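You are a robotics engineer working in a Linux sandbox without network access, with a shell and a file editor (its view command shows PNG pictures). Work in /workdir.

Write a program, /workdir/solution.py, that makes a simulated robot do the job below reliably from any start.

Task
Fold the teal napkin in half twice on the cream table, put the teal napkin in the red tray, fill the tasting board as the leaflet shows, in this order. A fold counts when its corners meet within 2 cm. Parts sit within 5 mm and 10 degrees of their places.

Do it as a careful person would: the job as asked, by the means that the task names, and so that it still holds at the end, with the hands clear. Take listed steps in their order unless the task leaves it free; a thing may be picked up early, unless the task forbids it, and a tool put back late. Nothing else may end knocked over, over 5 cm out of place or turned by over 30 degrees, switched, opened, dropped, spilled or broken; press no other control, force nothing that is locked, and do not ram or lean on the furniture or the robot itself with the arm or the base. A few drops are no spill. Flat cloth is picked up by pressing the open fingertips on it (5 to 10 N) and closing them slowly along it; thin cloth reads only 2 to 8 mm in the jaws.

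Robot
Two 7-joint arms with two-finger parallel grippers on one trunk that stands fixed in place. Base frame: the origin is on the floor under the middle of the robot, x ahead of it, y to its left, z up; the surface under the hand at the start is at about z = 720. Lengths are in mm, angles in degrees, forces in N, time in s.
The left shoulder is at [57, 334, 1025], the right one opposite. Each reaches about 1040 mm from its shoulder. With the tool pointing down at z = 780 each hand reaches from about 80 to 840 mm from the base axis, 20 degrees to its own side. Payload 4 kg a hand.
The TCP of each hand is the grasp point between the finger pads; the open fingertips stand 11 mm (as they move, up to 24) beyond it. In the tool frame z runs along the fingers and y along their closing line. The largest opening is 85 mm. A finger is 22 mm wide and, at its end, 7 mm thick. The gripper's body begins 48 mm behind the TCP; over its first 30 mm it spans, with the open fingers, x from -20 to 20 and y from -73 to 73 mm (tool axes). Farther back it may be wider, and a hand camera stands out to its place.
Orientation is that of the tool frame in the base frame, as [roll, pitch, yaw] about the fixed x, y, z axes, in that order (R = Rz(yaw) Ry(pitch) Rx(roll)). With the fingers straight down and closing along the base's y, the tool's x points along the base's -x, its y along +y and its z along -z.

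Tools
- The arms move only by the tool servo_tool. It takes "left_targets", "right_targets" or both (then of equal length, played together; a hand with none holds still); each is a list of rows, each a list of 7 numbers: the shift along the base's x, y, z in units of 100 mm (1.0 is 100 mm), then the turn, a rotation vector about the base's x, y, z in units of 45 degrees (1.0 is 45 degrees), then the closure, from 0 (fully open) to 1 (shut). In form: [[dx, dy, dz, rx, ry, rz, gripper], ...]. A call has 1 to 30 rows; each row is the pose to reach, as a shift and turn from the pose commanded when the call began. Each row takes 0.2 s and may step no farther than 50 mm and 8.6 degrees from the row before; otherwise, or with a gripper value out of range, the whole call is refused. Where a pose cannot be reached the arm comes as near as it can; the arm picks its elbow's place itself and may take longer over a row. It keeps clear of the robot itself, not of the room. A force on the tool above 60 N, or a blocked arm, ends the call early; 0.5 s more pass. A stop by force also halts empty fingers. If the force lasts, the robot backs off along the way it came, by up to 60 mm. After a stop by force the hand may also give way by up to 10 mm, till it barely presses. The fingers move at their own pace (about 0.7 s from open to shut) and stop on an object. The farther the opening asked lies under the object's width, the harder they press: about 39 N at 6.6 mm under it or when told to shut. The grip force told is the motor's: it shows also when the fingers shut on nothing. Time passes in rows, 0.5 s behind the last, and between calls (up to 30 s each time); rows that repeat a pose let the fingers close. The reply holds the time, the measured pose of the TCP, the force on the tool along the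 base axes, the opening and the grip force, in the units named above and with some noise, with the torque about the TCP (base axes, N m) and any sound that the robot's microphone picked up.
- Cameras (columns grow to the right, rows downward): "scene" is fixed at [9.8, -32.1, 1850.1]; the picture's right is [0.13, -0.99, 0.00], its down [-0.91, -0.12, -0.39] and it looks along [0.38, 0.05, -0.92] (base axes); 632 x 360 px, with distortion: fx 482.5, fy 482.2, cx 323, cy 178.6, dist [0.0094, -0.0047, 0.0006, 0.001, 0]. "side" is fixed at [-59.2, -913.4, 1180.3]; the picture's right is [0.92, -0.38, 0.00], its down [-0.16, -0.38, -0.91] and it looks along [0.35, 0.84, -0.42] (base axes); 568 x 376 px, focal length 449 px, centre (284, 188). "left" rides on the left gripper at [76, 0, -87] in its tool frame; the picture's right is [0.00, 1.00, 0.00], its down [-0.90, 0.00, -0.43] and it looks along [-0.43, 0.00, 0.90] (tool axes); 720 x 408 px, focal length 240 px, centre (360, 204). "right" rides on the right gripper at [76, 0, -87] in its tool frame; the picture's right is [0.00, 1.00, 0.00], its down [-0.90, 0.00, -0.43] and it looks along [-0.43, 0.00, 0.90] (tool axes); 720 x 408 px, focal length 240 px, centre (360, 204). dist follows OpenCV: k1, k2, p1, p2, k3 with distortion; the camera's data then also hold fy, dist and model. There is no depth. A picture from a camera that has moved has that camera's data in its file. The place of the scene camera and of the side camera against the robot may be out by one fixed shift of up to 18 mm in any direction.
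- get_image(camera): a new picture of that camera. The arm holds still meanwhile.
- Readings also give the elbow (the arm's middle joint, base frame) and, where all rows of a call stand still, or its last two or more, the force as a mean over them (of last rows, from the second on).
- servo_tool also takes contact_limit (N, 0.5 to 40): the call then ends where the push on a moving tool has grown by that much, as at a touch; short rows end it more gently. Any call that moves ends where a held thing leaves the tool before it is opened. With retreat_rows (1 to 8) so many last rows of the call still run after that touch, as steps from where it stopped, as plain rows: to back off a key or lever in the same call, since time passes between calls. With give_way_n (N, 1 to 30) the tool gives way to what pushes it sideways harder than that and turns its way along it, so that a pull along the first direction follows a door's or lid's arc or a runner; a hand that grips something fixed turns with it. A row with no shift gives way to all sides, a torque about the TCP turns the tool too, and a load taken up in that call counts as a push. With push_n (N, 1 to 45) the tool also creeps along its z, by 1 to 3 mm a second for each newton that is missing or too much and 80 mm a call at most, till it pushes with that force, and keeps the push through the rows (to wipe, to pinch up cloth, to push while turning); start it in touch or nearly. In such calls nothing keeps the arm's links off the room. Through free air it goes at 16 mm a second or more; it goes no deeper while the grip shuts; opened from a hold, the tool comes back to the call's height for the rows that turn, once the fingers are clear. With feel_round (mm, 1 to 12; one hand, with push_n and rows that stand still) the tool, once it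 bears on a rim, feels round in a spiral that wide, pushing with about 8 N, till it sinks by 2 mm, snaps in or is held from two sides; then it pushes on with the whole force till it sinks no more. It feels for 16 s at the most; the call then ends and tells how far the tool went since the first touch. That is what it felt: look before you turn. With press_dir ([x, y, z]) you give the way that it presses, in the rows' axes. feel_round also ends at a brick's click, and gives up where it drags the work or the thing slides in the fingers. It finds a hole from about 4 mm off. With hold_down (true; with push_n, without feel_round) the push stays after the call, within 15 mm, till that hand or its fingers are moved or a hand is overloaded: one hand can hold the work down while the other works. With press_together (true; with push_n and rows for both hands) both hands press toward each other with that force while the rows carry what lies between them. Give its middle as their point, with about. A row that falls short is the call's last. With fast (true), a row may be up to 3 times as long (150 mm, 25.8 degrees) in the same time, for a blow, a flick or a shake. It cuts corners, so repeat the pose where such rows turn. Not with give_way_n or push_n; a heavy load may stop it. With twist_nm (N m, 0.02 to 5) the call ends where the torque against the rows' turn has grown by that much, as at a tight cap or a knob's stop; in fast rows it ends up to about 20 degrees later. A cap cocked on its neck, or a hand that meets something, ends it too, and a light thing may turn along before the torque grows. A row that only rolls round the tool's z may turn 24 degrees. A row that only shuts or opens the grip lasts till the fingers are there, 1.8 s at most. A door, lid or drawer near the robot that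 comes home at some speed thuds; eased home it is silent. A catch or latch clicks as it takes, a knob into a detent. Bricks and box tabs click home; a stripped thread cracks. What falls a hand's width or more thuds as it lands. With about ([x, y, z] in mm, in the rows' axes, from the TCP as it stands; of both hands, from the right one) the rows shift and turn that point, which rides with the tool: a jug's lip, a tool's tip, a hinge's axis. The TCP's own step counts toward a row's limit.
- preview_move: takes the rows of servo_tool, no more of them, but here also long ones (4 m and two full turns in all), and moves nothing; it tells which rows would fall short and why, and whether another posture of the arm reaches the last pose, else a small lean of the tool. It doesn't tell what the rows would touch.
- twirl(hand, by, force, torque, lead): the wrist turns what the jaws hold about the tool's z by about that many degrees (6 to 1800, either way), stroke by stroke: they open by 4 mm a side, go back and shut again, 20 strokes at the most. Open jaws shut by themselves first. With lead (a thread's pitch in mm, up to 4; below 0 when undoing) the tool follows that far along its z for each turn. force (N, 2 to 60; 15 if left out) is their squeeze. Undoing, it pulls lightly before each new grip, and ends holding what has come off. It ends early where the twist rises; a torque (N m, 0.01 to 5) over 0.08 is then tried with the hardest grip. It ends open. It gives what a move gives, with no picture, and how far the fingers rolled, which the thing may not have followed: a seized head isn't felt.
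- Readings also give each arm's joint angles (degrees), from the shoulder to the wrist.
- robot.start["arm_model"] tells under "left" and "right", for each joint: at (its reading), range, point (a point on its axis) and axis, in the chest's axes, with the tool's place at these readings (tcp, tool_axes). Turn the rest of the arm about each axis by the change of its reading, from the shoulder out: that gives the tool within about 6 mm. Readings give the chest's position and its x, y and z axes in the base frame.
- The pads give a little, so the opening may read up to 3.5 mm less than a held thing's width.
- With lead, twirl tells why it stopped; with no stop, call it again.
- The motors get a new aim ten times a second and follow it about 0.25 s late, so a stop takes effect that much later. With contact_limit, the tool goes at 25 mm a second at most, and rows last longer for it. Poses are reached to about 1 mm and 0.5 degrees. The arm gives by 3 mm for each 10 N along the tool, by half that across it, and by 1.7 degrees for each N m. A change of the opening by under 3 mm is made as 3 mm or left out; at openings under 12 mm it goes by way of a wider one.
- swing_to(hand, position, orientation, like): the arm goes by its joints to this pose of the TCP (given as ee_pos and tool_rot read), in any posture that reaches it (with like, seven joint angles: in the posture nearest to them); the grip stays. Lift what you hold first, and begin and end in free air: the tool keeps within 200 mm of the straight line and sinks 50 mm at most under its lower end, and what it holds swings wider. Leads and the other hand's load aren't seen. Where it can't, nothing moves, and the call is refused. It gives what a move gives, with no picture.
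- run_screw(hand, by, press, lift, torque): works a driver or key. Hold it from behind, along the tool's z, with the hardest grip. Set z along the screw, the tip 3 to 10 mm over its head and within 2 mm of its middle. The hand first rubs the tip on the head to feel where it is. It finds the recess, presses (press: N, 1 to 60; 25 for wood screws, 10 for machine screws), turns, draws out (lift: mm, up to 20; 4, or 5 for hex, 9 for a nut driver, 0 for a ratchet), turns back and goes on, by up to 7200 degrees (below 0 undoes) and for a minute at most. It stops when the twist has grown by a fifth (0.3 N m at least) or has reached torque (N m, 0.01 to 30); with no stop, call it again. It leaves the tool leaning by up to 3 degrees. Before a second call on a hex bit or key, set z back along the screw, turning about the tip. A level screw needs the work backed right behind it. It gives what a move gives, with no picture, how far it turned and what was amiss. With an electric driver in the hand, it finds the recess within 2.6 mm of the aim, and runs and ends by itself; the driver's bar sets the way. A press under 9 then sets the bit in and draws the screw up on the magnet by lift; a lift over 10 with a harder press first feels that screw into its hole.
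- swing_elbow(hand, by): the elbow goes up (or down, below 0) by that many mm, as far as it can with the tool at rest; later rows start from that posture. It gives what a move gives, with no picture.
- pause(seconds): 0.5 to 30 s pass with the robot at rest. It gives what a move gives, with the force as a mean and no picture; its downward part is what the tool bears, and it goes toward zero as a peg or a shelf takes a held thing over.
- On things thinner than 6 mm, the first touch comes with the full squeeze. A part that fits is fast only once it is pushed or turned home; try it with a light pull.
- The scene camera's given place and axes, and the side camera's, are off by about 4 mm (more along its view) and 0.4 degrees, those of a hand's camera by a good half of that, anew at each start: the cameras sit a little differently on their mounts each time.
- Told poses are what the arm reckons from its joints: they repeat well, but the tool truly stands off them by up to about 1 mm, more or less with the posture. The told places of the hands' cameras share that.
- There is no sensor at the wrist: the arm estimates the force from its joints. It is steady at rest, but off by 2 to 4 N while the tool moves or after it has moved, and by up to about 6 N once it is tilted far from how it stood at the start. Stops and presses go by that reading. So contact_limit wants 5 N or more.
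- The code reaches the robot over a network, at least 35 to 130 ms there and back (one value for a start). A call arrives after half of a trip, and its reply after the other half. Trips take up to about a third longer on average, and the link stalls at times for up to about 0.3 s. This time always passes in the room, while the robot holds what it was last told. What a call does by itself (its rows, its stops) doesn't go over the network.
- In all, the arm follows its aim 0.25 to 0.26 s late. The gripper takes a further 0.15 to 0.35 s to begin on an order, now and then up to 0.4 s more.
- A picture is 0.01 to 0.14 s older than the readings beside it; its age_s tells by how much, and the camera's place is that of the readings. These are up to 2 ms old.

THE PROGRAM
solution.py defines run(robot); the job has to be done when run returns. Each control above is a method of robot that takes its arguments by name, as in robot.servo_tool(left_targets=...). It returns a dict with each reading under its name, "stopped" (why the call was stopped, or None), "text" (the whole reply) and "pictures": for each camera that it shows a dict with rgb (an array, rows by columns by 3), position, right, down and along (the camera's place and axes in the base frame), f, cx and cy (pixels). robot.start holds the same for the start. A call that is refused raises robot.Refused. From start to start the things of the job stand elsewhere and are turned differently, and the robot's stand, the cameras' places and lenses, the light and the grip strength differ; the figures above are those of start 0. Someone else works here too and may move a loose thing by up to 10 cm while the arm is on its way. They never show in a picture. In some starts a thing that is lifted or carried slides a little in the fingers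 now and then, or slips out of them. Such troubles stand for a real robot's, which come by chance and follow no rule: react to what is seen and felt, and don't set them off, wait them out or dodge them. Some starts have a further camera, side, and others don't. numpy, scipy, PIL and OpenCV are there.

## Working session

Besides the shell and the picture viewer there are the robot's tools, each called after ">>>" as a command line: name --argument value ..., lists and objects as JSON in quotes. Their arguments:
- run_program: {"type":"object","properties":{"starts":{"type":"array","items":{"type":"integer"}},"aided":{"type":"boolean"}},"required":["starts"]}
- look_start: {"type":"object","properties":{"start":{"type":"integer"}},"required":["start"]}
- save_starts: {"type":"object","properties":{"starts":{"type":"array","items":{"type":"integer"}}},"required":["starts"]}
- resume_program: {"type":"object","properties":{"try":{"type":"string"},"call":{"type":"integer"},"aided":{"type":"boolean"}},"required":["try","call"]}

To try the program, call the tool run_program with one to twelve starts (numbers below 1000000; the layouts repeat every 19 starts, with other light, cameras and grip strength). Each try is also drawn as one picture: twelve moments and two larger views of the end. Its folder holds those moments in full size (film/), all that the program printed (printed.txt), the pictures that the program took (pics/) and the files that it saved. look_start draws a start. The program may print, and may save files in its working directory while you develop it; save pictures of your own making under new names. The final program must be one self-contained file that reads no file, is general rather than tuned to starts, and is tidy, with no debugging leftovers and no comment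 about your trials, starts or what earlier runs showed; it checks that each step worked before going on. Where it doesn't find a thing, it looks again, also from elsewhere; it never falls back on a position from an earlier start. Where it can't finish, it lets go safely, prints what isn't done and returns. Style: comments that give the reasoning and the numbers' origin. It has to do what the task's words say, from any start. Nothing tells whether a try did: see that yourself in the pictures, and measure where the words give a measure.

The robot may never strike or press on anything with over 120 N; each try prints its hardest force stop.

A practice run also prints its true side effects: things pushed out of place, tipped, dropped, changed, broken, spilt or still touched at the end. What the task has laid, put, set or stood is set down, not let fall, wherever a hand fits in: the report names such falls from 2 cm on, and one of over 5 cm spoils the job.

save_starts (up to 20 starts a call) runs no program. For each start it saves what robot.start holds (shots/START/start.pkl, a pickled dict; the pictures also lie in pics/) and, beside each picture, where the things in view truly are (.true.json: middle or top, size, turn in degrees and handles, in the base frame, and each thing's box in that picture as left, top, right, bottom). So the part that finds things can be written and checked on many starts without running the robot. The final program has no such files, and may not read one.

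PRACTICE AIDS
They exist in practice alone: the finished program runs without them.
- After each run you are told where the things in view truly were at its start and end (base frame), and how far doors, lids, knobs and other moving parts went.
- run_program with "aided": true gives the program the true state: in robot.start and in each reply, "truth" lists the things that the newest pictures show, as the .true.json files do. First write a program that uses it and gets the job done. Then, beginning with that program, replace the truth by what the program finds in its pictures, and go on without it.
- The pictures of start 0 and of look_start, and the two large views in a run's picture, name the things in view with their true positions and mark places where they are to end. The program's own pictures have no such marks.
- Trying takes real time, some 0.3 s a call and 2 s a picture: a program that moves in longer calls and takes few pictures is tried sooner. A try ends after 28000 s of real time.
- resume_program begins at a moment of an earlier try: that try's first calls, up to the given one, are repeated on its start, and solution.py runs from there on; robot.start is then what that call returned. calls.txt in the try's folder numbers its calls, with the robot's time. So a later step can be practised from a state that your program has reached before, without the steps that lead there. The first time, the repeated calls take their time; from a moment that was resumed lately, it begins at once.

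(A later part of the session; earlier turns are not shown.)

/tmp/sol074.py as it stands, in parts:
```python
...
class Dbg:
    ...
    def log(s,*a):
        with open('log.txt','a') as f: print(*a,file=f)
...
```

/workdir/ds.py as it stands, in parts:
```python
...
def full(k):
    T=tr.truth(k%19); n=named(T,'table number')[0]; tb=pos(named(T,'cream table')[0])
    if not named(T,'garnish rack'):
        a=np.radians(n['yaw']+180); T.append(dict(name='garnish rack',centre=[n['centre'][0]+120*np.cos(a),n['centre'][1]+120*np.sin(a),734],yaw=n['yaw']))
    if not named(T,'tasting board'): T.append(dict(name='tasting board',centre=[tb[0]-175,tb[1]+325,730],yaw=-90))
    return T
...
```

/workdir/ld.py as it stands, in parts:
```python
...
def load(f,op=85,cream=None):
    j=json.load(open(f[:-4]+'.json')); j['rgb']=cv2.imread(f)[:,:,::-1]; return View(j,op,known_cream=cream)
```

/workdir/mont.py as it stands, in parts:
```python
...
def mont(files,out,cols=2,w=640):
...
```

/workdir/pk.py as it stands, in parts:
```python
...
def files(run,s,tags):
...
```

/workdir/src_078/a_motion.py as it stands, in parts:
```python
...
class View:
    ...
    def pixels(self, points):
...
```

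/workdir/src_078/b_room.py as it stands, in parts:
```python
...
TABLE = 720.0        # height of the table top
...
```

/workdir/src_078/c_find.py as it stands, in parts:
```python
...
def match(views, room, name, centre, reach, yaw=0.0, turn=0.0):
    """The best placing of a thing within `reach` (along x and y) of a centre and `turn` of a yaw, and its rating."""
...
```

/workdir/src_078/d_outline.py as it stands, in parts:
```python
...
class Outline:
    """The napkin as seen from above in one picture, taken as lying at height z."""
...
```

```bash
cd /workdir; for s in 3874 3875 3878 3879; do echo "=== $s"; grep -v "found\|half\|pinched\|scored\|ironed\| hang\| try\|lifted\|dipped\|dragged\|^   l \|creased\|trailed" runs/078_start$s/log.txt | awk '/^[0-9.]+ (look|fan|tent)/{t=$1" "$2; next} /^    area/{printf "%s a%s", t,$2; if(t~/fan/){m=0; n=split($0,a,/\), \(/); for(i=1;i<=n;i++){k=split(a[i],b,/, /); v=b[k]+0; if(v>m)m=v} printf " far %d", m} printf "\n"; next} /pinch (left|right)/{printf "    %s %s op %s w %s/%s\n",$1,$2,$(NF-3),$(NF-1),$NF; next} {print}' | cut -c1-110 | paste -sd'|' | sed 's/  */ /g' | cut -c1-4200; done
```

```text
=== 3874
lens right [-0.9 1.5 0.4] 2 0.0|lens left [ 0.7 -0. -3.2] 8 0.2|spot [ 523.33333333 -170. ]|DONE the whole job 65.7 15:27:59|72.9 #36 AIM strawberry taster | 77.6 gripped foot [600.9 10.7 720. ] w 48.8 18.5 F [-0. -1. 1.]| 83.9 above foot [611. 114.4 727. ] to mouth [0.6 0. 7. ] w 48.8 17.8 F [ 0. -1. 1.]| 85.7 lowered foot [611.3 114.3 720.1] to mouth [ 0.8 -0.1 0.1] w 48.8 18.2 F [ 0. -1. 2.]| 89.0 released w 64.0 0.0 F [-1. 0. -0.]|DONE clearing the table 89.0 15:28:30|96.0 look a0.21| pinch right op 34.0 w 1.6/40.8|132.2 fan a0.32 far 360| pinch left op 34.0 w 1.6/40.6| tip span 357|170.6 tent a0.47| pinch left op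 46.0 w 2.0/37.7| flat False -1.0|223.4 look a0.92|241.6 pulled|251.8 look a0.91|273.8 pulled|286.0 look a0.95|FLAT 286.0 15:37:02|345.1 look a0.96|362.8 pulled|373.8 look a0.98|431.5 look a0.49| CHECK first [311.3 158.3]|460.2 look a0.49|535.0 look a0.26| CHECK second [160.3 160.6] fill 0.955 notch 22.1|SETBACK the corners of the second fold do not meet|540.8 look a0.26| pinch right op 34.0 w 0.0/33.3| pinch right op 44.0 w 2.4/40.9| pinch right op 36.0 w 2.8/39.5|598.1 fan a0.33 far 312|SETBACK the first grip was not on one corner alone|613.2 look a0.25| pinch right op 34.0 w 2.0/40.2|654.0 fan a0.36 far 313|SETBACK the first grip was not on one corner alone|669.3 look a0.33| wad l 85.2/0 r 8.0/18| again l 85.2/0 r 8.4/17| wad l 85.2/0 r 8.4/17| again l 85.2/0 r 6.4/23| wad l 85.2/0 r 6.4/23| again l 85.2/0 r 6.4/23| pinch right op 34.0 w 6.0/21.8| wad l 85.2/0 r 8.0/18| again l 85.2/0 r 8.0/17| wad l 85.2/0 r 8.0/17| again l 85.2/0 r 1.6/14| pinch right op 26.0 w 1.6/14.5|750.7 fan a0.44 far 359| pinch left op 46.0 w 2.0/37.8| hem 1 [158. 124.] span 317|783.0 tent a0.52|SETBACK no second corner shows|800.0 look a0.51| pinch right op 34.0 w 1.2/41.2| pinch right op 44.0 w 2.0/40.4|845.0 fan a0.45 far 374| wad l 3.6/5 r 2.0/40| again l 2.0/17 r 2.0/41| pinch left op 34.0 w 2.0/17.0| tip span 370|889.0 tent a0.46| pinch left op 46.0 w 2.4/40.6| pinch left op 38.0 w 2.8/40.5| pinch left op 30.0 w 1.6/40.4| flat False -1.0|975.0 look a0.88| pinch right op 46.0 w 2.0/32.1| pinch left op 46.0 w 2.0/29.5| flat True 1.0|1045.4 look a0.94|LIMIT
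=== 3875
lens right [ 2.7 -3.6 -1.1] 2 0.0|lens left [ 0.3 -0.5 -0.4] 8 0.2|spot [ 450. -155.]|DONE the whole job 66.0 15:28:03|DONE clearing the table 66.0 15:28:03|69.9 look a0.22| pinch right op 34.0 w 1.7/38.3|103.5 fan a0.50 far 410| pinch left op 46.0 w 1.7/34.7| hem 1 [ 28. 134.] span 310|135.8 tent a0.58| pinch left op 46.0 w 1.7/39.0| flat False -1.0|190.4 look a1.00|212.3 pulled|224.5 look a0.99|242.0 pulled|251.8 look a1.01|FLAT 251.8 15:36:29|312.5 look a1.01|334.5 pulled|346.5 look a1.00|397.4 look a0.51| CHECK first [316.6 158. ]|427.1 look a0.51|489.7 look a0.26| CHECK second [160.4 166.8] fill 0.949 notch 18.3|SETBACK the corners of the second fold do not meet|495.3 look a0.27| pinch right op 34.0 w 0.0/31.4| pinch right op 44.0 w 2.4/39.2| pinch right op 36.0 w 2.0/38.8|553.5 fan a0.37 far 306|SETBACK the first grip was not on one corner alone|567.9 look a0.21| pinch right op 34.0 w 0.0/31.0| pinch right op 44.0 w 1.7/34.6|615.7 fan a0.23 far 200|SETBACK the first grip was not on one corner alone|634.5 look a0.18| pinch right op 34.0 w 0.0/31.5| pinch right op 44.0 w 2.0/39.0|679.6 fan a0.21 far 175|SETBACK the first grip was not on one corner alone|693.6 look a0.18| pinch right op 34.0 w 2.0/38.9|728.5 fan a0.26 far 219|SETBACK the first grip was not on one corner alone|748.2 look a0.20| pinch right op 34.0 w 2.0/39.3|781.7 fan a0.45 far 414| pinch left op 34.0 w 1.7/39.0| tip span 402|824.8 tent a0.43| pinch left op 46.0 w 0.0/23.2| wad l 4.1/11 r 1.7/39| again l 2.7/39 r 1.7/38| pinch left op 56.0 w 2.7/38.6| wad l 9.9/38 r 1.7/39| again l 2.4/6 r 1.7/38| wad l 2.4/6 r 1.7/38| again l 2.0/39 r 1.7/39| pinch left op 48.0 w 2.0/38.9| flat False -1.0|915.6 look a0.81| pinch right op 46.0 w 2.0/39.1| pinch left op 46.0 w 0.7/35.8| wad l 7.5/25 r 2.0/38| again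 l 2.0/39 r 2.0/39| pinch left op 56.0 w 2.0/39.6| flat True 1.0|1005.5 look a0.87| pinch right op 46.0 w 2.0/38.9| pinch left op 46.0 w 2.0/38.5| flat True 1.0|1080.4 look a0.95|LIMIT
=== 3878
lens right [2.2 0.8 0.2] 2 0.0|lens left [ 3.4 -1.8 -0.3] 8 0.3|spot [521.55555556 -60. ]|DONE the whole job 73.4 15:28:03|79.8 #36 AIM strawberry taster | 84.3 gripped foot [593.1 83.9 720. ] w 47.9 17.5 F [-1. 1. 1.]| 91.8 above foot [619.7 464.5 726.3] to mouth [-0.2 0.3 6.3] w 47.9 17.9 F [-0. -0. -0.]| 93.7 lowered foot [619.9 464.9 719.9] to mouth [ 0. 0.7 -0.1] w 47.9 17.5 F [-0. -1. 0.]| 96.8 released w 63.9 0.2 F [-1. -1. -1.]|DONE clearing the table 96.8 15:28:46|103.8 look a0.20| pinch right op 34.0 w 2.0/39.4|136.9 fan a0.43 far 409| pinch left op 46.0 w 2.7/40.2| hem 1 [ 44. 173.] span 309|167.5 tent a0.40| pinch left op 46.0 w 2.0/12.2| flat False -1.0|223.1 look a0.99| smooth right 94 12.4|251.8 pulled|263.4 look a1.01|281.1 pulled|290.9 look a1.00|FLAT 290.9 15:37:11|346.4 look a0.98| smooth right 62 2.4|374.6 pulled|386.2 look a1.01|402.8 pulled|412.6 look a0.99|459.0 look a0.52| CHECK first [322.8 159.1]|487.6 look a0.52| wad l 2.7/35 r 10.9/37| again l 2.7/35 r 11.6/33| wad l 2.7/35 r 11.6/33| again l 2.7/35 r 11.2/40| wad l 2.7/35 r 11.2/40| again l 2.7/35 r 11.2/40| wad l 2.4/40 r 11.2/40| again l 2.4/39 r 11.2/36| wad l 2.4/39 r 11.2/36| again l 2.4/40 r 11.2/40| wad l 2.4/40 r 11.2/40| again l 2.4/40 r 11.2/40| wad l 2.7/37 r 11.2/36| again l 2.7/36 r 11.2/36| wad l 2.7/36 r 11.2/36| again l 2.7/36 r 10.9/39| wad l 2.7/36 r 10.9/39| again l 2.7/37 r 11.2/39| wad l 7.1/6 r 10.9/38| again l 5.3/10 r 10.9/40| wad l 5.3/10 r 10.9/40| again l 5.6/5 r 10.9/36| wad l 5.6/5 r 10.9/36| again l 2.4/40 r 10.9/37|SETBACK the fingers do not get all layers of the napkin|630.9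 look a0.51| pinch right op 34.0 w 1.5/40.4|667.6 fan a0.37 far 300|SETBACK the first grip was not on one corner alone|687.2 look a0.31| pinch right op 34.0 w 1.5/39.7|719.8 fan a0.37 far 369| wad l 5.6/27 r 1.5/40| again l 1.5/40 r 1.5/40| pinch left op 34.0 w 1.5/39.8| tip span 371|752.8 tent a0.43| pinch left op 46.0 w 1.2/26.8| pinch left op 56.0 w 1.5/29.1| flat False -1.0|816.7 look a0.54| pinch right op 34.0 w 1.5/39.9|851.8 fan a0.35 far 417| pinch left op 34.0 w 2.0/40.1| tip span 402|884.7 tent a0.49| pinch left op 46.0 w 2.0/38.4| flat False -1.0|936.0 look a0.90| smooth left 80 1.5|965.9 pulled|976.7 look a0.89| pinch right op 46.0 w 2.0/34.9| pinch left op 46.0 w 2.0/32.3| flat True 1.0|1049.3 look a0.91|LIMIT
=== 3879
lens right [0.4 0.4 0.1] 2 0.0|lens left [-2. 3.2 -2.3] 8 0.2|spot [ 450. -150.]|DONE the whole job 73.2 15:28:41|79.7 #36 AIM strawberry taster | 84.1 gripped foot [584.6 -14.8 720. ] w 48.4 17.0 F [-0. -0. 1.]| 91.8 above foot [460.7 183.6 726.8] to mouth [ 0.2 -0.1 6.8] w 48.7 16.5 F [-1. 1. 0.]| 93.0 lowered foot [460.4 183.5 725.5] to mouth [-0.1 -0.2 5.5] w 48.7 16.6 F [-2. 2. 1.]| 96.1 released w 64.1 0.0 F [-2. 1. 0.]|DONE clearing the table 96.1 15:29:16|102.0 look a0.25| pinch right op 34.0 w 2.3/43.1|135.7 fan a0.37 far 334|SETBACK the first grip was not on one corner alone|155.0 look a0.28| pinch right op 34.0 w 1.7/42.3|189.5 fan a0.34 far 311|SETBACK the first grip was not on one corner alone|209.0 look a0.26| pinch right op 34.0 w 1.7/42.9|243.0 fan a0.37 far 417| pinch left op 34.0 w 1.7/43.1| tip span 402|281.7 tent a0.56| pinch left op 46.0 w 1.7/43.1| flat False -1.0|334.0 look a0.92| pinch right op 46.0 w 2.0/33.9| pinch left op 46.0 w 1.7/32.9| flat True 1.0|406.9 look a0.99| smooth right 95 13.2|435.9 pulled|446.0 look a1.01|468.1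 pulled|480.6 look a1.00|FLAT 480.6 15:43:42|531.0 look a1.00|549.0 pulled|559.3 look a1.03|610.0 look a0.52| CHECK first [318.4 158.7]|638.1 look a0.51|701.1 look a0.27| CHECK second [161.8 167.3] fill 0.952 notch 19.2|SETBACK the corners of the second fold do not meet|707.3 look a0.27| pinch right op 34.0 w 2.0/42.9|738.1 fan a0.28 far 226|SETBACK the first grip was not on one corner alone|752.6 look a0.19| pinch right op 34.0 w 1.7/42.9|785.0 fan a0.44 far 375| pinch left op 46.0 w 2.0/35.2| hem 1 [ 49. 184.] span 309|817.3 tent a0.64| pinch right op 46.0 w 2.0/35.7| pinch left op 46.0 w 2.3/35.1| flat True -1.0|882.1 look a0.89| smooth right 80 4.0|911.1 pulled|923.1 look a0.84| pinch right op 46.0 w 2.0/42.2| pinch left op 46.0 w 2.0/41.0| flat True 1.0|991.0 look a0.97|1013.6 pulled|1025.7 look a1.01|LIMIT
```

```bash
cd /workdir; cat pk.py; cat ld.py; cat mont.py; cat crop.py; grep -h "CHECK" runs/078*/log.txt | paste -sd' ' | sed 's/  */ /g'; ls runs/078_start3874/pics | tail -60 | paste -sd' '
```

```text
"""pictures of logged tags: pk.py RUN TAG[,TAG] [-n LAST] starts... -> prints files"""
import sys,re,glob
def files(run,s,tags):
    d=f'runs/{run}_start{s}'; calls=[l.split() for l in open(d+'/calls.txt')]
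    pics=[f for f in sorted(glob.glob(d+'/pics/*.png'),key=lambda f:int(f.split('/')[-1].split('_')[0])) if '/000_' not in f]
    gi=[c for c in calls if c[-1]=='get_image']; off=len(gi)-len(pics); out=[]
    for l in open(d+'/log.txt'):
        m=re.match(r'\s*([\d.]+) (?:#\d+ )?(\w+)',l)
        if m and m[2] in tags:
            cand=[i for i,c in enumerate(gi) if float(c[1])<float(m[1])+0.8]
            out.append(pics[cand[-1]-off])
    return out
if __name__=='__main__':
    a=sys.argv[3:]; n=None
    if '-n' in a: i=a.index('-n'); n=int(a[i+1]); del a[i:i+2]
    for s in a:
        f=files(sys.argv[1],s,sys.argv[2].split(','))
        print(*(f[-n:] if n else f))
import sys; sys.path.insert(0,'/workdir')
import json,numpy as np,cv2
src=''.join(open(f).read() for f in sorted(__import__('glob').glob('/workdir/src/*.py')))
class D:
    def __getattr__(s,k): return lambda *a,**k:None
g={'dbg':D()}; exec(src,g); globals().update(g)
def load(f,op=85,cream=None):
    j=json.load(open(f[:-4]+'.json')); j['rgb']=cv2.imread(f)[:,:,::-1]; return View(j,op,known_cream=cream)
import sys,cv2,numpy as np,glob
def mont(files,out,cols=2,w=640):
    ims=[]
    for f in files:
        im=cv2.imread(f) if isinstance(f,str) else f
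        im=cv2.resize(im,(w,int(im.shape[0]*w/im.shape[1])),interpolation=cv2.INTER_AREA)
        if isinstance(f,str): cv2.putText(im,f.split('/')[-1][:-4],(4,14),0,0.45,(0,0,255),1)
        ims.append(im)
    h=max(i.shape[0] for i in ims)
    ims=[np.pad(i,((0,h-i.shape[0]),(0,0),(0,0))) for i in ims]
    while len(ims)%cols: ims.append(ims[0]*0)
    cv2.imwrite(out,np.vstack([np.hstack(ims[k:k+cols]) for k in range(0,len(ims),cols)]))
if __name__=='__main__':
    mont(sys.argv[3:],'/workdir/view/m.png',int(sys.argv[1]),int(sys.argv[2]))
import sys,cv2,mont
cols,w,x0,y0,x1,y1=map(int,sys.argv[1:7]); ims=[]
for f in sys.argv[7:]:
    im=cv2.imread(f)[y0:y1,x0:x1]; im=cv2.resize(im,(w,int(w*(y1-y0)/(x1-x0))),interpolation=cv2.INTER_CUBIC)
    cv2.putText(im,f.split('/')[-3].split('start')[-1]+':'+f.split('/')[-1][:-4],(4,14),0,0.45,(0,0,255),1); ims.append(im)
mont.mont(ims,'/workdir/view/m.png',cols,w)
 CHECK first [311.3 158.3] CHECK second [160.3 160.6] fill 0.955 notch 22.1 CHECK first [316.6 158. ] CHECK second [160.4 166.8] fill 0.949 notch 18.3 CHECK first [312.8 155.4] CHECK second [158. 157.2] fill 0.968 notch 6.7 CHECK first [316.3 161.7] CHECK second [162.7 160.5] fill 0.968 notch 4.8 CHECK first [322.8 159.1] CHECK first [318.4 158.7] CHECK second [161.8 167.3] fill 0.952 notch 19.2 CHECK first [311.2 155.4] CHECK second [159.2 159.5] fill 0.966 notch 19.4 CHECK first [320.2 158.9] CHECK second [163.6 164.4] fill 0.971 notch 16.4 CHECK first [321.1 160.5] CHECK second [164.1 163.3] fill 0.974 notch 9.8 CHECK first [314.2 157. ] CHECK second [159.8 156.9] fill 0.975 notch 2.9 CHECK first [313. 155.5] CHECK second [160.6 156.7] fill 0.977 notch 2.9 CHECK first [313.1 155.5] CHECK second [158.6 155.5] fill 0.975 notch 3.8
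212_right.json 212_right.png 227_right.json 227_right.png 257_right.json 257_right.png 260_right.json 260_right.png 262_right.json 262_right.png 270_right.json 270_right.png 280_right.json 280_right.png 291_left.json 291_left.png 298_right.json 298_right.png 300_right.json 300_right.png 312_left.json 312_left.png 318_right.json 318_right.png 320_right.json 320_right.png 334_right.json 334_right.png 348_left.json 348_left.png 361_left.json 361_left.png 368_right.json 368_right.png 370_right.json 370_right.png 372_right.json 372_right.png 379_right.json 379_right.png 390_left.json 390_left.png 392_left.json 392_left.png 405_left.json 405_left.png 408_left.json 408_left.png 418_left.json 418_left.png 428_left.json 428_left.png 448_right.json 448_right.png 451_right.json 451_right.png 458_left.json 458_left.png 477_right.json 477_right.png
```

View /workdir/runs/078_start3878/film.png

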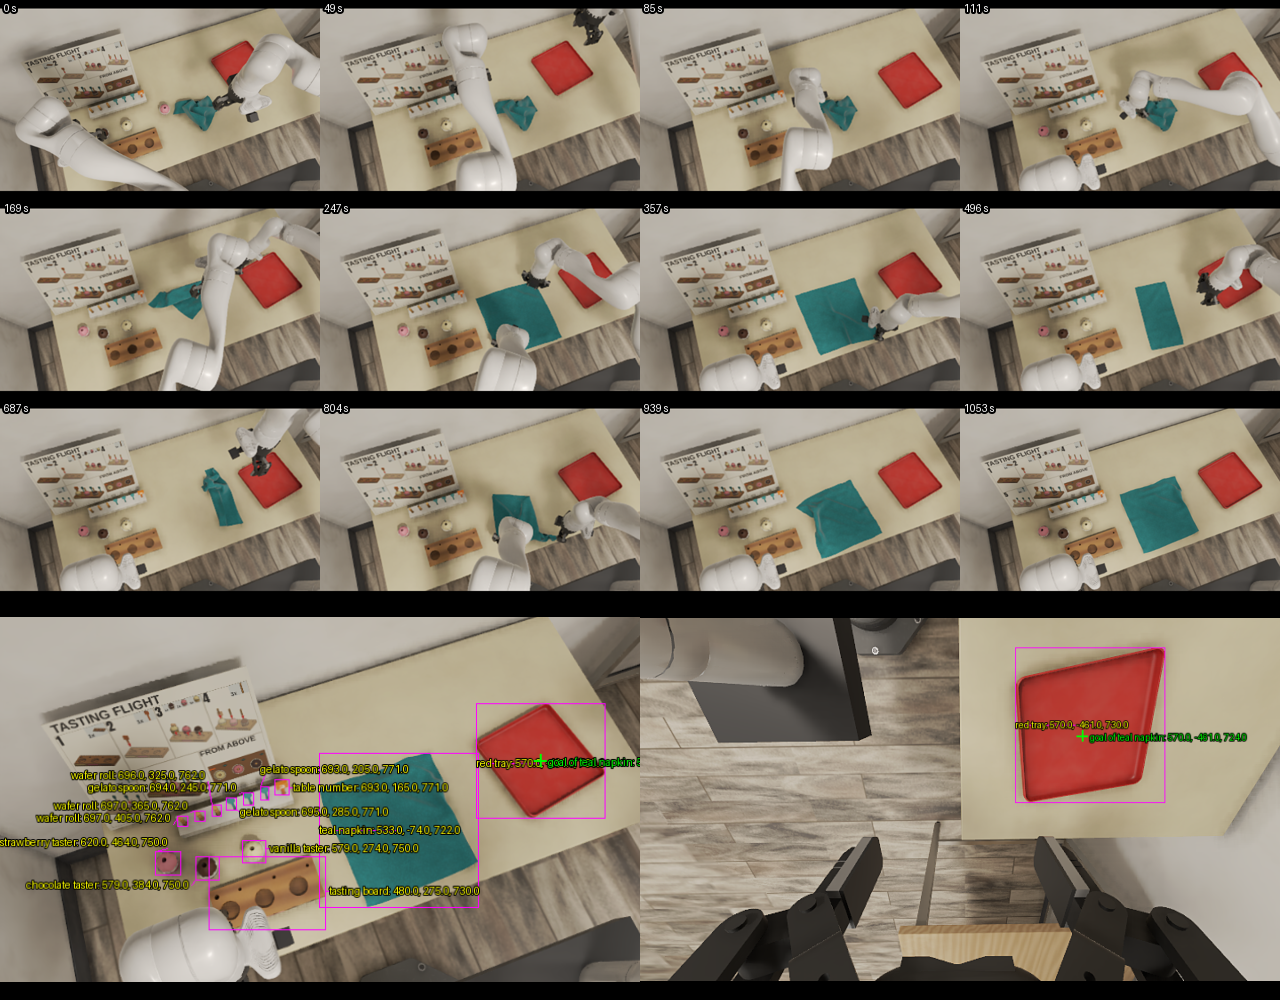

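```bash
cd /workdir; cat > sf.py <<'E'
from ld import *
import pk,mont,re
ims=[]
class R: things={}
for s in range(3874,3886):
    d=f'runs/078_start{s}'; L=open(d+'/log.txt').read().split('\n')
    looks=[i for i,l in enumerate(L) if re.match(r'\s*[\d.]+ (#\d+ )?look',l)]
    fs=pk.files('078',s,['look'])
    for i,l in enumerate(L):
        if 'CHECK second' in l or (s==3878 and 'CHECK first' in l):
            k=max(n for n,j in enumerate(looks) if j<i)
            if s==3878: k+=1
            v=load(fs[k]); o=Outline(v,R,TABLE+6); c=o.centre
            r=170 if s==3878 else 100
            xs=np.linspace(r,-r,400); G=np.stack(np.meshgrid(c[0]+xs,c[1]+xs,indexing='ij'),-1).reshape(-1,2)
            P=np.c_[G,np.full(len(G),TABLE+6)]
            uv=v.project(P) if hasattr(v,'project') else v.pixels(P)
            uv=np.asarray(uv[0] if isinstance(uv,tuple) else uv,np.float32).reshape(400,400,2)
            im=cv2.remap(cv2.imread(fs[k]),uv[...,0],uv[...,1],cv2.INTER_CUBIC)
            im=np.clip(im*1.5,0,255).astype(np.uint8)
            cv2.putText(im,f'{s} '+l.strip()[13:].replace('fill','f').replace('notch','n'),(2,12),0,0.42,(0,0,255),1); ims.append(im)
mont.mont(ims,'view/m.png',4,400)
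E
grep -n "def " src/a_motion.py | sed -n '/class View/,$p'; sed -n 260,300p src/a_motion.py; python3 sf.py
```

```text
class View:
    """A picture with its camera: goes between pixels and places in the base frame."""

    def __init__(self, picture, opening, shift=(0.0, 0.0, 0.0), known_cream=None):
        self.rgb, self.opening, self.known_cream, self.shades = np.asarray(picture["rgb"], np.uint8), opening, known_cream, {}
        self.axes = np.array([picture["right"], picture["down"], picture["along"]], float)
        self.position = np.array(picture["position"], float) + shift @ self.axes
        self.matrix = np.array([[picture["f"], 0, picture["cx"]],
                                [0, picture.get("fy", picture["f"]), picture["cy"]], [0, 0, 1]], float)
        # cx and cy count from the picture's corner, array indices from the middle of the first pixel.
        self.matrix[:2, 2] -= 0.5
        self.dist = np.array(picture.get("dist", np.zeros(5)), float)

    def pixels(self, points):
        local = (np.asarray(points, float) - self.position) @ self.axes.T
        depth = np.maximum(local[..., 2], 1e-3)
        x, y = np.clip(local[..., 0] / depth, -3, 3), np.clip(local[..., 1] / depth, -3, 3)
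        k1, k2, p1, p2, k3 = self.dist
        r2 = x * x + y * y
        radial = 1 + r2 * (k1 + r2 * (k2 + r2 * k3))
        x, y = x * radial + 2 * p1 * x * y + p2 * (r2 + 2 * x * x), y * radial + p1 * (r2 + 2 * y * y) + 2 * p2 * x * y
        return np.stack([self.matrix[0, 2] + self.matrix[0, 0] * x, self.matrix[1, 2] + self.matrix[1, 1] * y], -1)

    def pixel_size(self, points):
        """The millimetres that a pixel spans at each of the points."""
        return (points - self.position) @ self.axes[2] / self.matrix[0, 0]

    def rays(self, pixels):
        pixels = np.asarray(pixels, float)
        flat = cv2.undistortPoints(pixels.reshape(-1, 1, 2), self.matrix, self.dist).reshape(pixels.shape)
        return np.concatenate([flat, np.ones_like(flat[..., :1])], -1) @ self.axes

    def on_plane(self, pixels, z):
        """The x and y at which the pixels' rays meet the level plane at height z."""
        rays = self.rays(pixels)
        return self.position[:2] + rays[..., :2] * ((z - self.position[2]) / np.minimum(rays[..., 2:], -1e-3))

    def sample(self, points, image=None):
        """The picture (or an image of its size) at an array of places; 0 outside it."""
        where = self.pixels(points).astype(np.float32)
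        return cv2.remap(self.rgb if image is None else image, where[..., 0], where[..., 1], cv2.INTER_LINEAR)
```

View /workdir/view/m.png

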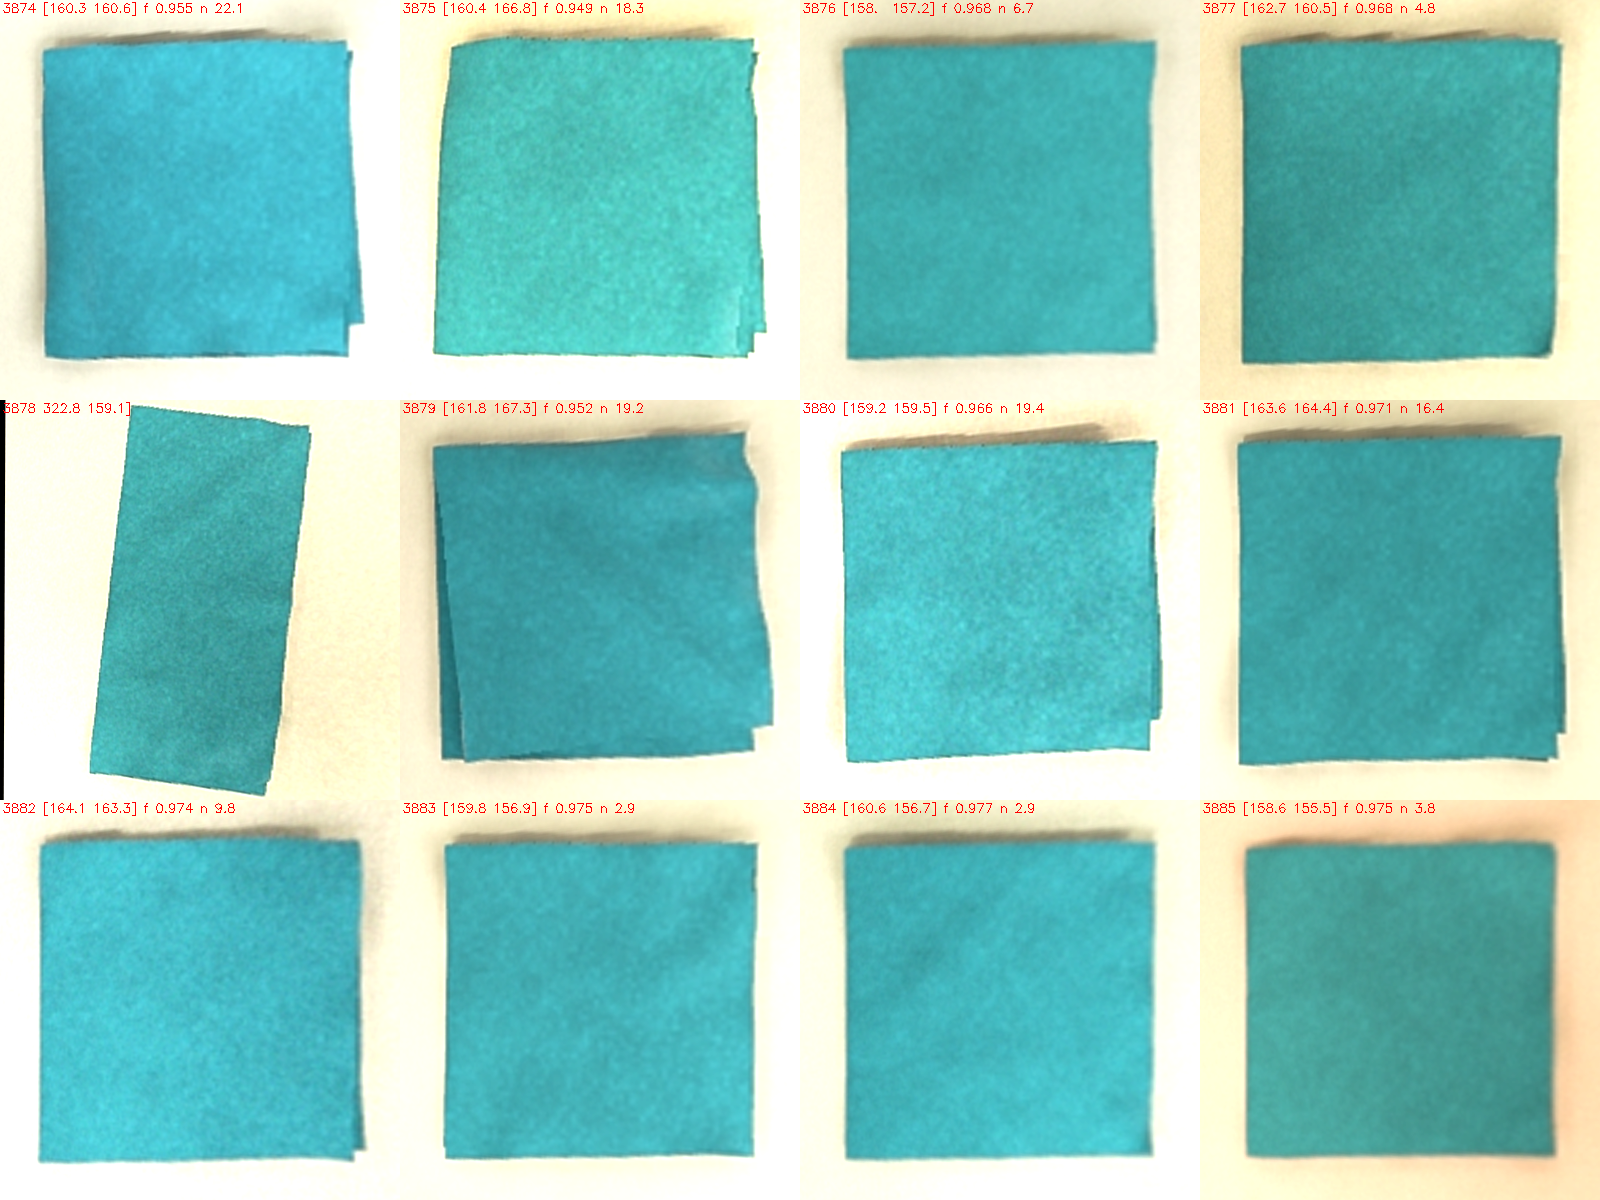

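```bash
cd /workdir; cat src/b_room.py; cat ed.py; cat m3.py | head -40; which pyflakes flake8 pylint; python3 -c "import pyflakes" 
```

```text
# -------------------------------------------------------------------- room

TABLE = 720.0        # height of the table top
TIP = 24.0           # fingertips beyond the TCP at openings under 40 mm
FLAVOURS = ("vanilla", "strawberry", "chocolate")   # the leaflet's order, from left to right


class Box:
    """An upright prism on the table: a turned rectangle, its outline grown by `radius`, `height` mm tall."""

    def __init__(self, centre, yaw, size, height, radius=0.0):
        self.centre, self.yaw, self.size = np.array(centre[:2], float), float(yaw), np.array(size, float)
        self.height, self.radius = height, radius

    @property
    def axes(self):
        return np.array([heading(self.yaw), heading(self.yaw + 90)])

    def place(self, local):
        return self.centre + np.asarray(local, float) @ self.axes

    def local(self, xy):
        return (np.asarray(xy, float)[..., :2] - self.centre) @ self.axes.T

    def corners(self):
        return self.place(np.array([[-1, -1], [1, -1], [1, 1], [-1, 1]]) * self.size / 2)

    def nearest(self, xy):
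        return self.place(np.clip(self.local(xy), -self.size / 2, self.size / 2))

    def grown(self, by):
        """The square-cornered box round this one, larger by so much on every side."""
        return Box(self.centre, self.yaw, self.size + 2 * (self.radius + by), self.height + by)

    def distance(self, points):
        """From places (x, y) to the footprint, below 0 inside it; from places (x, y, z) to the solid."""
        points = np.asarray(points, float)
        over = np.abs(self.local(points)) - self.size / 2
        flat = np.linalg.norm(np.maximum(over, 0), axis=-1) + np.minimum(over.max(-1), 0) - self.radius
        if points.shape[-1] == 2:
            return flat
        above = points[..., 2] - TABLE - self.height
        return np.where(above > 0, np.hypot(np.maximum(flat, 0), above), np.maximum(flat, above))


def hand_balls(pose):
    """Balls (centres, radii) that enclose a hand, with its camera and wrist."""
    half, reach = pose.opening / 2, tip_reach(pose.opening)
    balls = [(0, 0, z, 48) for z in (-100, -150, -200, -250, -310)]
    balls += [(76, 0, -87, 27), (55, 25, -195, 36), (55, -25, -195, 36), (-55, 0, -140, 25)]
    for side in (1, -1):
        balls += [(x, side * (half + 3.5), reach - z, 5) for x in (-6, 6) for z in (5, 15, 25)]
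        balls += [(0, side * (half + 12), reach - 45, 15), (0, side * (0.5 * half + 33), reach - 65, 17),
                  (0, side * (0.2 * half + 46), -68, 20)]
    balls = np.array(balls, float)
    return pose.p + balls[:, :3] @ pose.axes.T, balls[:, 3]


def hands_gap(one, other):
    (p, r), (q, s) = hand_balls(one), hand_balls(other)
    return float(np.min(np.linalg.norm(p[:, None] - q, axis=2) - r[:, None] - s))


class Room:
    """What is known to stand on the table."""

    def __init__(self):
        self.table = None
        self.things = {}            # name: Box
        self.slots = dict(SLOTS)    # the pegs that are still in the rack

    @property
    def near_edge(self):
        """The x of the table's edge on the robot's side."""
        return self.table.corners()[0, 0]

    def rack_pegs(self):
        rack = self.things["rack"]
        return [(kind, peg_box(kind, rack.place((0, y)), rack.yaw, RACK_FLOOR)) for y, kind in self.slots.items()]

    def leaflet_steps(self):
        """The leaflet leans back, so it is taken as a flight of steps."""
        box = self.things["leaflet"]
        return [Box(box.place([box.size[0] * i / 16, 0]), box.yaw, box.size * [1 - i / 8, 1], box.height * (i + 1) / 8) for i in range(8)]

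    def solids(self, without=()):
        """The things as boxes. A hand that works at the rack leaves its box out, and gets its block and pegs instead."""
        solids = []
        for name, box in self.things.items():
            if name == "leaflet":
                solids += self.leaflet_steps()
            elif name == "tray" and name not in without:
                solids += [Box(box.place(112 * heading(90 * k)), box.yaw + 90 * k, (6, 226), box.height) for k in range(4)]
            elif name not in without:
                solids.append(box)
            elif name == "rack":
                solids += [Box(box.centre, box.yaw, box.size, RACK_TOP)] + [peg for _, peg in self.rack_pegs()]
        return solids

    def floor(self, places):
        """How high above the table a taster would stand at each place: on the board, or in one of its wells."""
        board = self.things["board"]
        well = np.min([np.linalg.norm(board.local(places) - local, axis=-1) for local in WELLS.values()], axis=0)
        return BOARD_TOP * (board.distance(places) < 0) - WELL_DEPTH * (well < 10)

    def gap(self, points, without=()):
        return np.min([np.full(np.shape(points)[:-1], 999.0)] + [box.distance(points) for box in self.solids(without)], axis=0)

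    def hand_gap(self, pose, without=()):
        centres, radii = hand_balls(pose)
        wall = self.table.corners()[1, 0] - centres[:, 0]
        return float(np.min(np.minimum(self.gap(centres, without), wall) - radii))


class Job:
    """The arms, the room, and the moves that need both."""

    def __init__(self, arms, room):
        self.arms, self.room = arms, room
        self.loads = {}      # for a hand that carries a part: how far that hangs below the TCP, and its radius
        self.stuck = set()   # the hands that have failed to reach an aim since their arm was last straightened

    def leaning(self, hand, point, beyond, yaw, opening, level=False):
        """The pose that has `point` on its axis, `beyond` mm past the TCP, and leans only as far as reach needs.

        With `level` it leans about the closing line alone, so that both fingertips stay equally high.
        """
        way = unit(self.arms.overreach(hand, Pose(point + beyond * UP, yaw))[:2])
        if level:
            way = heading(yaw) * np.sign(heading(yaw) @ way)
        for degrees in range(0, 46, 3):
            pose = Pose(point, yaw, way * degrees, opening)
            pose.p = point - beyond * pose.axes[:, 2]
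            if self.arms.reaches(hand, pose):
                break
        return pose

    def fingertips_at(self, hand, point, yaw, opening, level=False):
        return self.leaning(hand, point, TIP, yaw, opening, level)

    def in_reach(self, hand, pose):
        """The pose, leaning about its fingertips if the arm could not reach it otherwise."""
        if self.arms.reaches(hand, pose):
            return pose
        return self.fingertips_at(hand, pose.p + TIP * pose.axes[:, 2], pose.yaw, pose.opening)

    def camera_over(self, hand, xy, height, yaw):
        """A pose whose camera is `height` above the table and has xy in the middle of what the fingers leave free."""
        # The camera is 76 mm to the side of the TCP and 87 mm above it; that middle is 9 degrees off the tool's axis.
        return self.leaning(hand, at(xy + (76 - 0.15 * height) * heading(yaw), TABLE), height - 87, yaw, FULL_OPEN)

    def gap(self, hand, pose, without=()):
        """A pose's clearance from the room and, less a margin, from the other hand."""
        return min(self.room.hand_gap(pose, without), hands_gap(pose, self.arms.pose(OTHER[hand])) - 20)

    def route(self, hand, goal, without=()):
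        """The way up, across and down to `goal`, high enough for the hand and for its load."""
        now, (below, load_radius) = self.arms.pose(hand), self.loads.get(hand, (0.0, 0.0))
        if hand in self.loads:
            goal = goal.but(opening=now.opening)
        start, end = now.but(p=at(now.p, 0), opening=goal.opening), goal.but(p=at(goal.p, 0))
        way = [start.towards(end, t) for t in np.linspace(0, 1, 25)]
        centres, radii = map(np.concatenate, zip(*map(hand_balls, way)))
        centres = np.concatenate([centres, [pose.p - below * UP for pose in way]])
        radii = np.concatenate([radii, np.full(len(way), load_radius)])
        height = max(now.p[2], goal.p[2])
        while height < 1080 and np.min(self.room.gap(centres + height * UP, without) - radii) < 15:
            height += 10
        start, end = (pose.shifted(height * UP) for pose in (start, end))
        if hand not in self.loads:
            start, end = (pose if self.arms.wrist_bend(hand, pose) < 105 else pose.but(lean=(0, 0)) for pose in (start, end))
        return [pose.shifted(-self.arms.overreach(hand, pose)) for pose in (start, end)] + [goal]

    def travel(self, hand, goal, without=()):
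        """Goes to `goal`; if the other hand is idle and near the way, that one is parked first."""
        start, end, goal = self.route(hand, goal, without)
        other = self.arms.pose(OTHER[hand])
        if OTHER[hand] not in self.loads and other.opening > 30 and other.p[2] > TABLE + 120:
            if min(hands_gap(pose, other) for pose in (start.towards(end, 0.5), end, goal)) < 70:
                self.park(OTHER[hand])
        self.go({hand: [start, end, goal]}, step=32 if hand in self.loads else 45)

    def go(self, ways, **options):
        stopped = self.arms.move(ways, **options)
        if stopped:
            self.stuck |= set(ways)
            raise Setback(stopped)

    @staticmethod
    def retry(action, recover, times=3):
        for attempt in range(times):
            try:
                if attempt:
                    recover()
                return action()
            except Setback as why:
                dbg.log('SETBACK', why)  #D
                reason = str(why)
        raise GiveUp(reason)

    def lift(self, hand):
        """Takes a hand straight up, out of whatever it was at; unless it has a load, it opens a little first."""
        now = self.arms.pose(hand)
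        if hand not in self.loads:
            now.opening = min(max(self.arms.width(hand) + 15, now.opening), FULL_OPEN)
            self.arms.move({hand: now}, rest=2)
        if now.p[2] < TABLE + 180:
            self.arms.move({hand: now.shifted(70 * UP)}, step=20)

    def straighten(self, hand):
        """Brings an arm that is in free air to its usual posture, with the elbow up."""
        side = 1 if hand == "left" else -1
        self.arms.call("swing_to", hand=hand, position=[340, side * 400 - 70, 1050], orientation=[180, 0, -90 * side],
                       like=[0, 20, -10, 90, 5, 70, 80])
        self.arms.unwrap_yaw(hand)
        self.stuck.discard(hand)

    def view(self, hand, xy, height, yaw):
        """A picture of a place from above; since it tells where it was taken, the arm need not get all the way."""
        # The first and third joints creep round against each other as the hand goes to and fro.
        if hand not in self.loads and abs(self.arms.reply[hand + "_joint angles"][0]) > 85:
            dbg.log('UNWIND', hand, self.arms.reply[hand + "_joint angles"])  #D
            self.park(hand)
            self.straighten(hand)
        while height < 450 and self.room.hand_gap(self.camera_over(hand, xy, height, yaw)) < 15:
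            height += 20
        try:
            self.travel(hand, self.camera_over(hand, xy, height, yaw))
        except Setback:
            if self.arms.pose(hand).p[2] < TABLE + 150:
                raise
        return self.arms.picture(hand)

    def park(self, hand):
        """Takes a hand up and to its own side, out of the other arm's way and of its camera's view."""
        side = 1 if hand == "left" else -1
        goal = Pose([340, side * 400 - 70, 1050], side * 90)
        if norm(self.arms.pose(hand).p - goal.p) > 20 and self.arms.move({hand: self.route(hand, goal)}, step=45):
            self.lift(hand)
            self.straighten(hand)
def sub(f,a,b,n=1):
    s=open(f).read(); assert a in s,(f,a); open(f,'w').write(s.replace(a,b) if n==0 else s.replace(a,b,n))
def between(f,start,end,new):
    s=open(f).read(); i=s.index(start); j=s.index(end,i) if end else len(s); open(f,'w').write(s[:i]+new+s[j:])
import sys,os; sys.path.insert(0,'/workdir'); os.makedirs('/tmp/mk_start0',exist_ok=True); os.chdir('/tmp/mk_start0')
import numpy as np, solution as S, mock, ds
O=dict(ni=S.Napkin.__init__,ji=S.Job.__init__,sl=S.Napkin.slide,ff=S.Parts.find_foot,lo=S.Parts.lower,gr=S.Parts.grasp,it=S.Napkin.iron)
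for K in map(int,sys.argv[1:]):
    k=K%19; S.start_no=lambda:K; T=ds.full(k)
    print('start',K); open('log.txt','w'); S.dbg.a=None; m=mock.Mock(k); st={}; pass
    def ini(s,job,t,c): O['ni'](s,job,t,c); st['n']=s
    def ji(s,a,r): O['ji'](s,a,r); st['room']=m.room=r
    S.Napkin.__init__=ini; S.Job.__init__=ji
    def match(views,room,name,centre,reach,yaw=0,turn=0):
        if name in st['room'].things: return st['room'].things[name],1
        t=ds.named(T,S.dbg.NAMES.get(name,name+' taster')); size,h,r=S.SHAPES[name]
        if not t: return S.Box(st['room'].table.place((194,400)),0,size,h,r),1
        return S.Box(ds.pos(t[0]),S.wrap(t[0]['yaw'],90),size,h,r),1
    S.match=match; S.View.hole=lambda s,mouth,r,w=6:mouth; S.dbg.contrast=0; S.View.peg_end=lambda s,foot,r:foot; S.dbg.band=0; S.rate=lambda *a:np.ones(1); S.LAYER=0.5
    def grasp(s,pose,foot,w,*r,**k): m.part=w; O["gr"](s,pose,foot,w,*r,**k)
    def lower(s,mouth,turn,depth,f=7): return O['lo'](s,mouth,turn,min(depth,12),f)
    S.Parts.grasp=grasp; S.Parts.lower=lower
    heap=ds.pos(ds.named(T,'teal napkin')[0])[:2]+np.array([[0,110],[60,20],[50,-70],[-60,-80],[-70,30]])
    def render(fs):
        n=st.get('n')
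        if n is None or n.spot is None: return heap
        sp=n.spot
        if 'first_fold' in fs or 'turn_lengthwise' in fs: st['tr']=st['room'].things['tray'].centre.round()
        if 'fan_out' in fs: st['p']=n.tips('right')[:2]+np.array([[0,0],[70,210],[80,320],[0,400],[-85,315],[-70,190]] if K>=3800 else [[0,0],[-80,200],[-80,260],[(90,-70)[K%2],405],[70,150]] if K%2==0 else [[0,0],[-70,150],[-70,405],[80,260],[80,200]])
        elif 'tent' in fs and 'look_left' in fs:
            h=n.tips('right')[:2]; st['p']=h+np.array([[0,0],[-234,200],[-40,430],[0,390]])@sp.axes; st['flat']=1
        elif 'take_corner' in fs: pass
        elif 'square_up' in fs or 'first_fold' in fs: st['p']=sp.corners()
        elif 'spread' in fs: st['p']=sp.corners()+[[6,6],[0,0],[-6,-6],[0,0]] if st.get('flat') else st.get('p',heap)
        elif ('second_fold' in fs or 'turn_lengthwise' in fs) and 'fold' not in fs and 'folded' not in fs:
            st['p']=S.Box(n.centre,sp.yaw,(146,315),0).corners() if not st.get('slid') else S.Box(n.centre,0,(315,146),0).corners()
        elif n.spine is not None and 'into_tray' in fs and 'folded' in fs and st.get('ironed'): st['p']=S.Box(n.centre,S.bearing(n.spine),(150,150),0).corners()
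        elif n.spine is not None: st['p']=S.Box(n.centre,S.bearing(n.spine),(150,150),0).corners()
        return st.get('p',heap)
    def slide(s,*a): O['sl'](s,*a); st['slid']=1
    S.Napkin.pinch_layers=lambda s,g,l,o=O.setdefault('pl',S.Napkin.pinch_layers): o(s,g,1)
    S.Napkin.slide=slide; m.render=render
    S.run(m)
    t=st['room'].things['tray']; n=st['n']; print('   edge',round(st['room'].near_edge),'tray',t.centre.round(),round(t.yaw),'cleared',st.get('tr'))which: no pyflakes in (/usr/local/sbin:/usr/local/bin:/usr/sbin:/usr/bin:/sbin:/bin)
which: no flake8 in (/usr/local/sbin:/usr/local/bin:/usr/sbin:/usr/bin:/sbin:/bin)
which: no pylint in (/usr/local/sbin:/usr/local/bin:/usr/sbin:/usr/bin:/sbin:/bin)
Traceback (most recent call last):
  File "<string>", line 1, in <module>
    import pyflakes
ModuleNotFoundError: No module named 'pyflakes'
```

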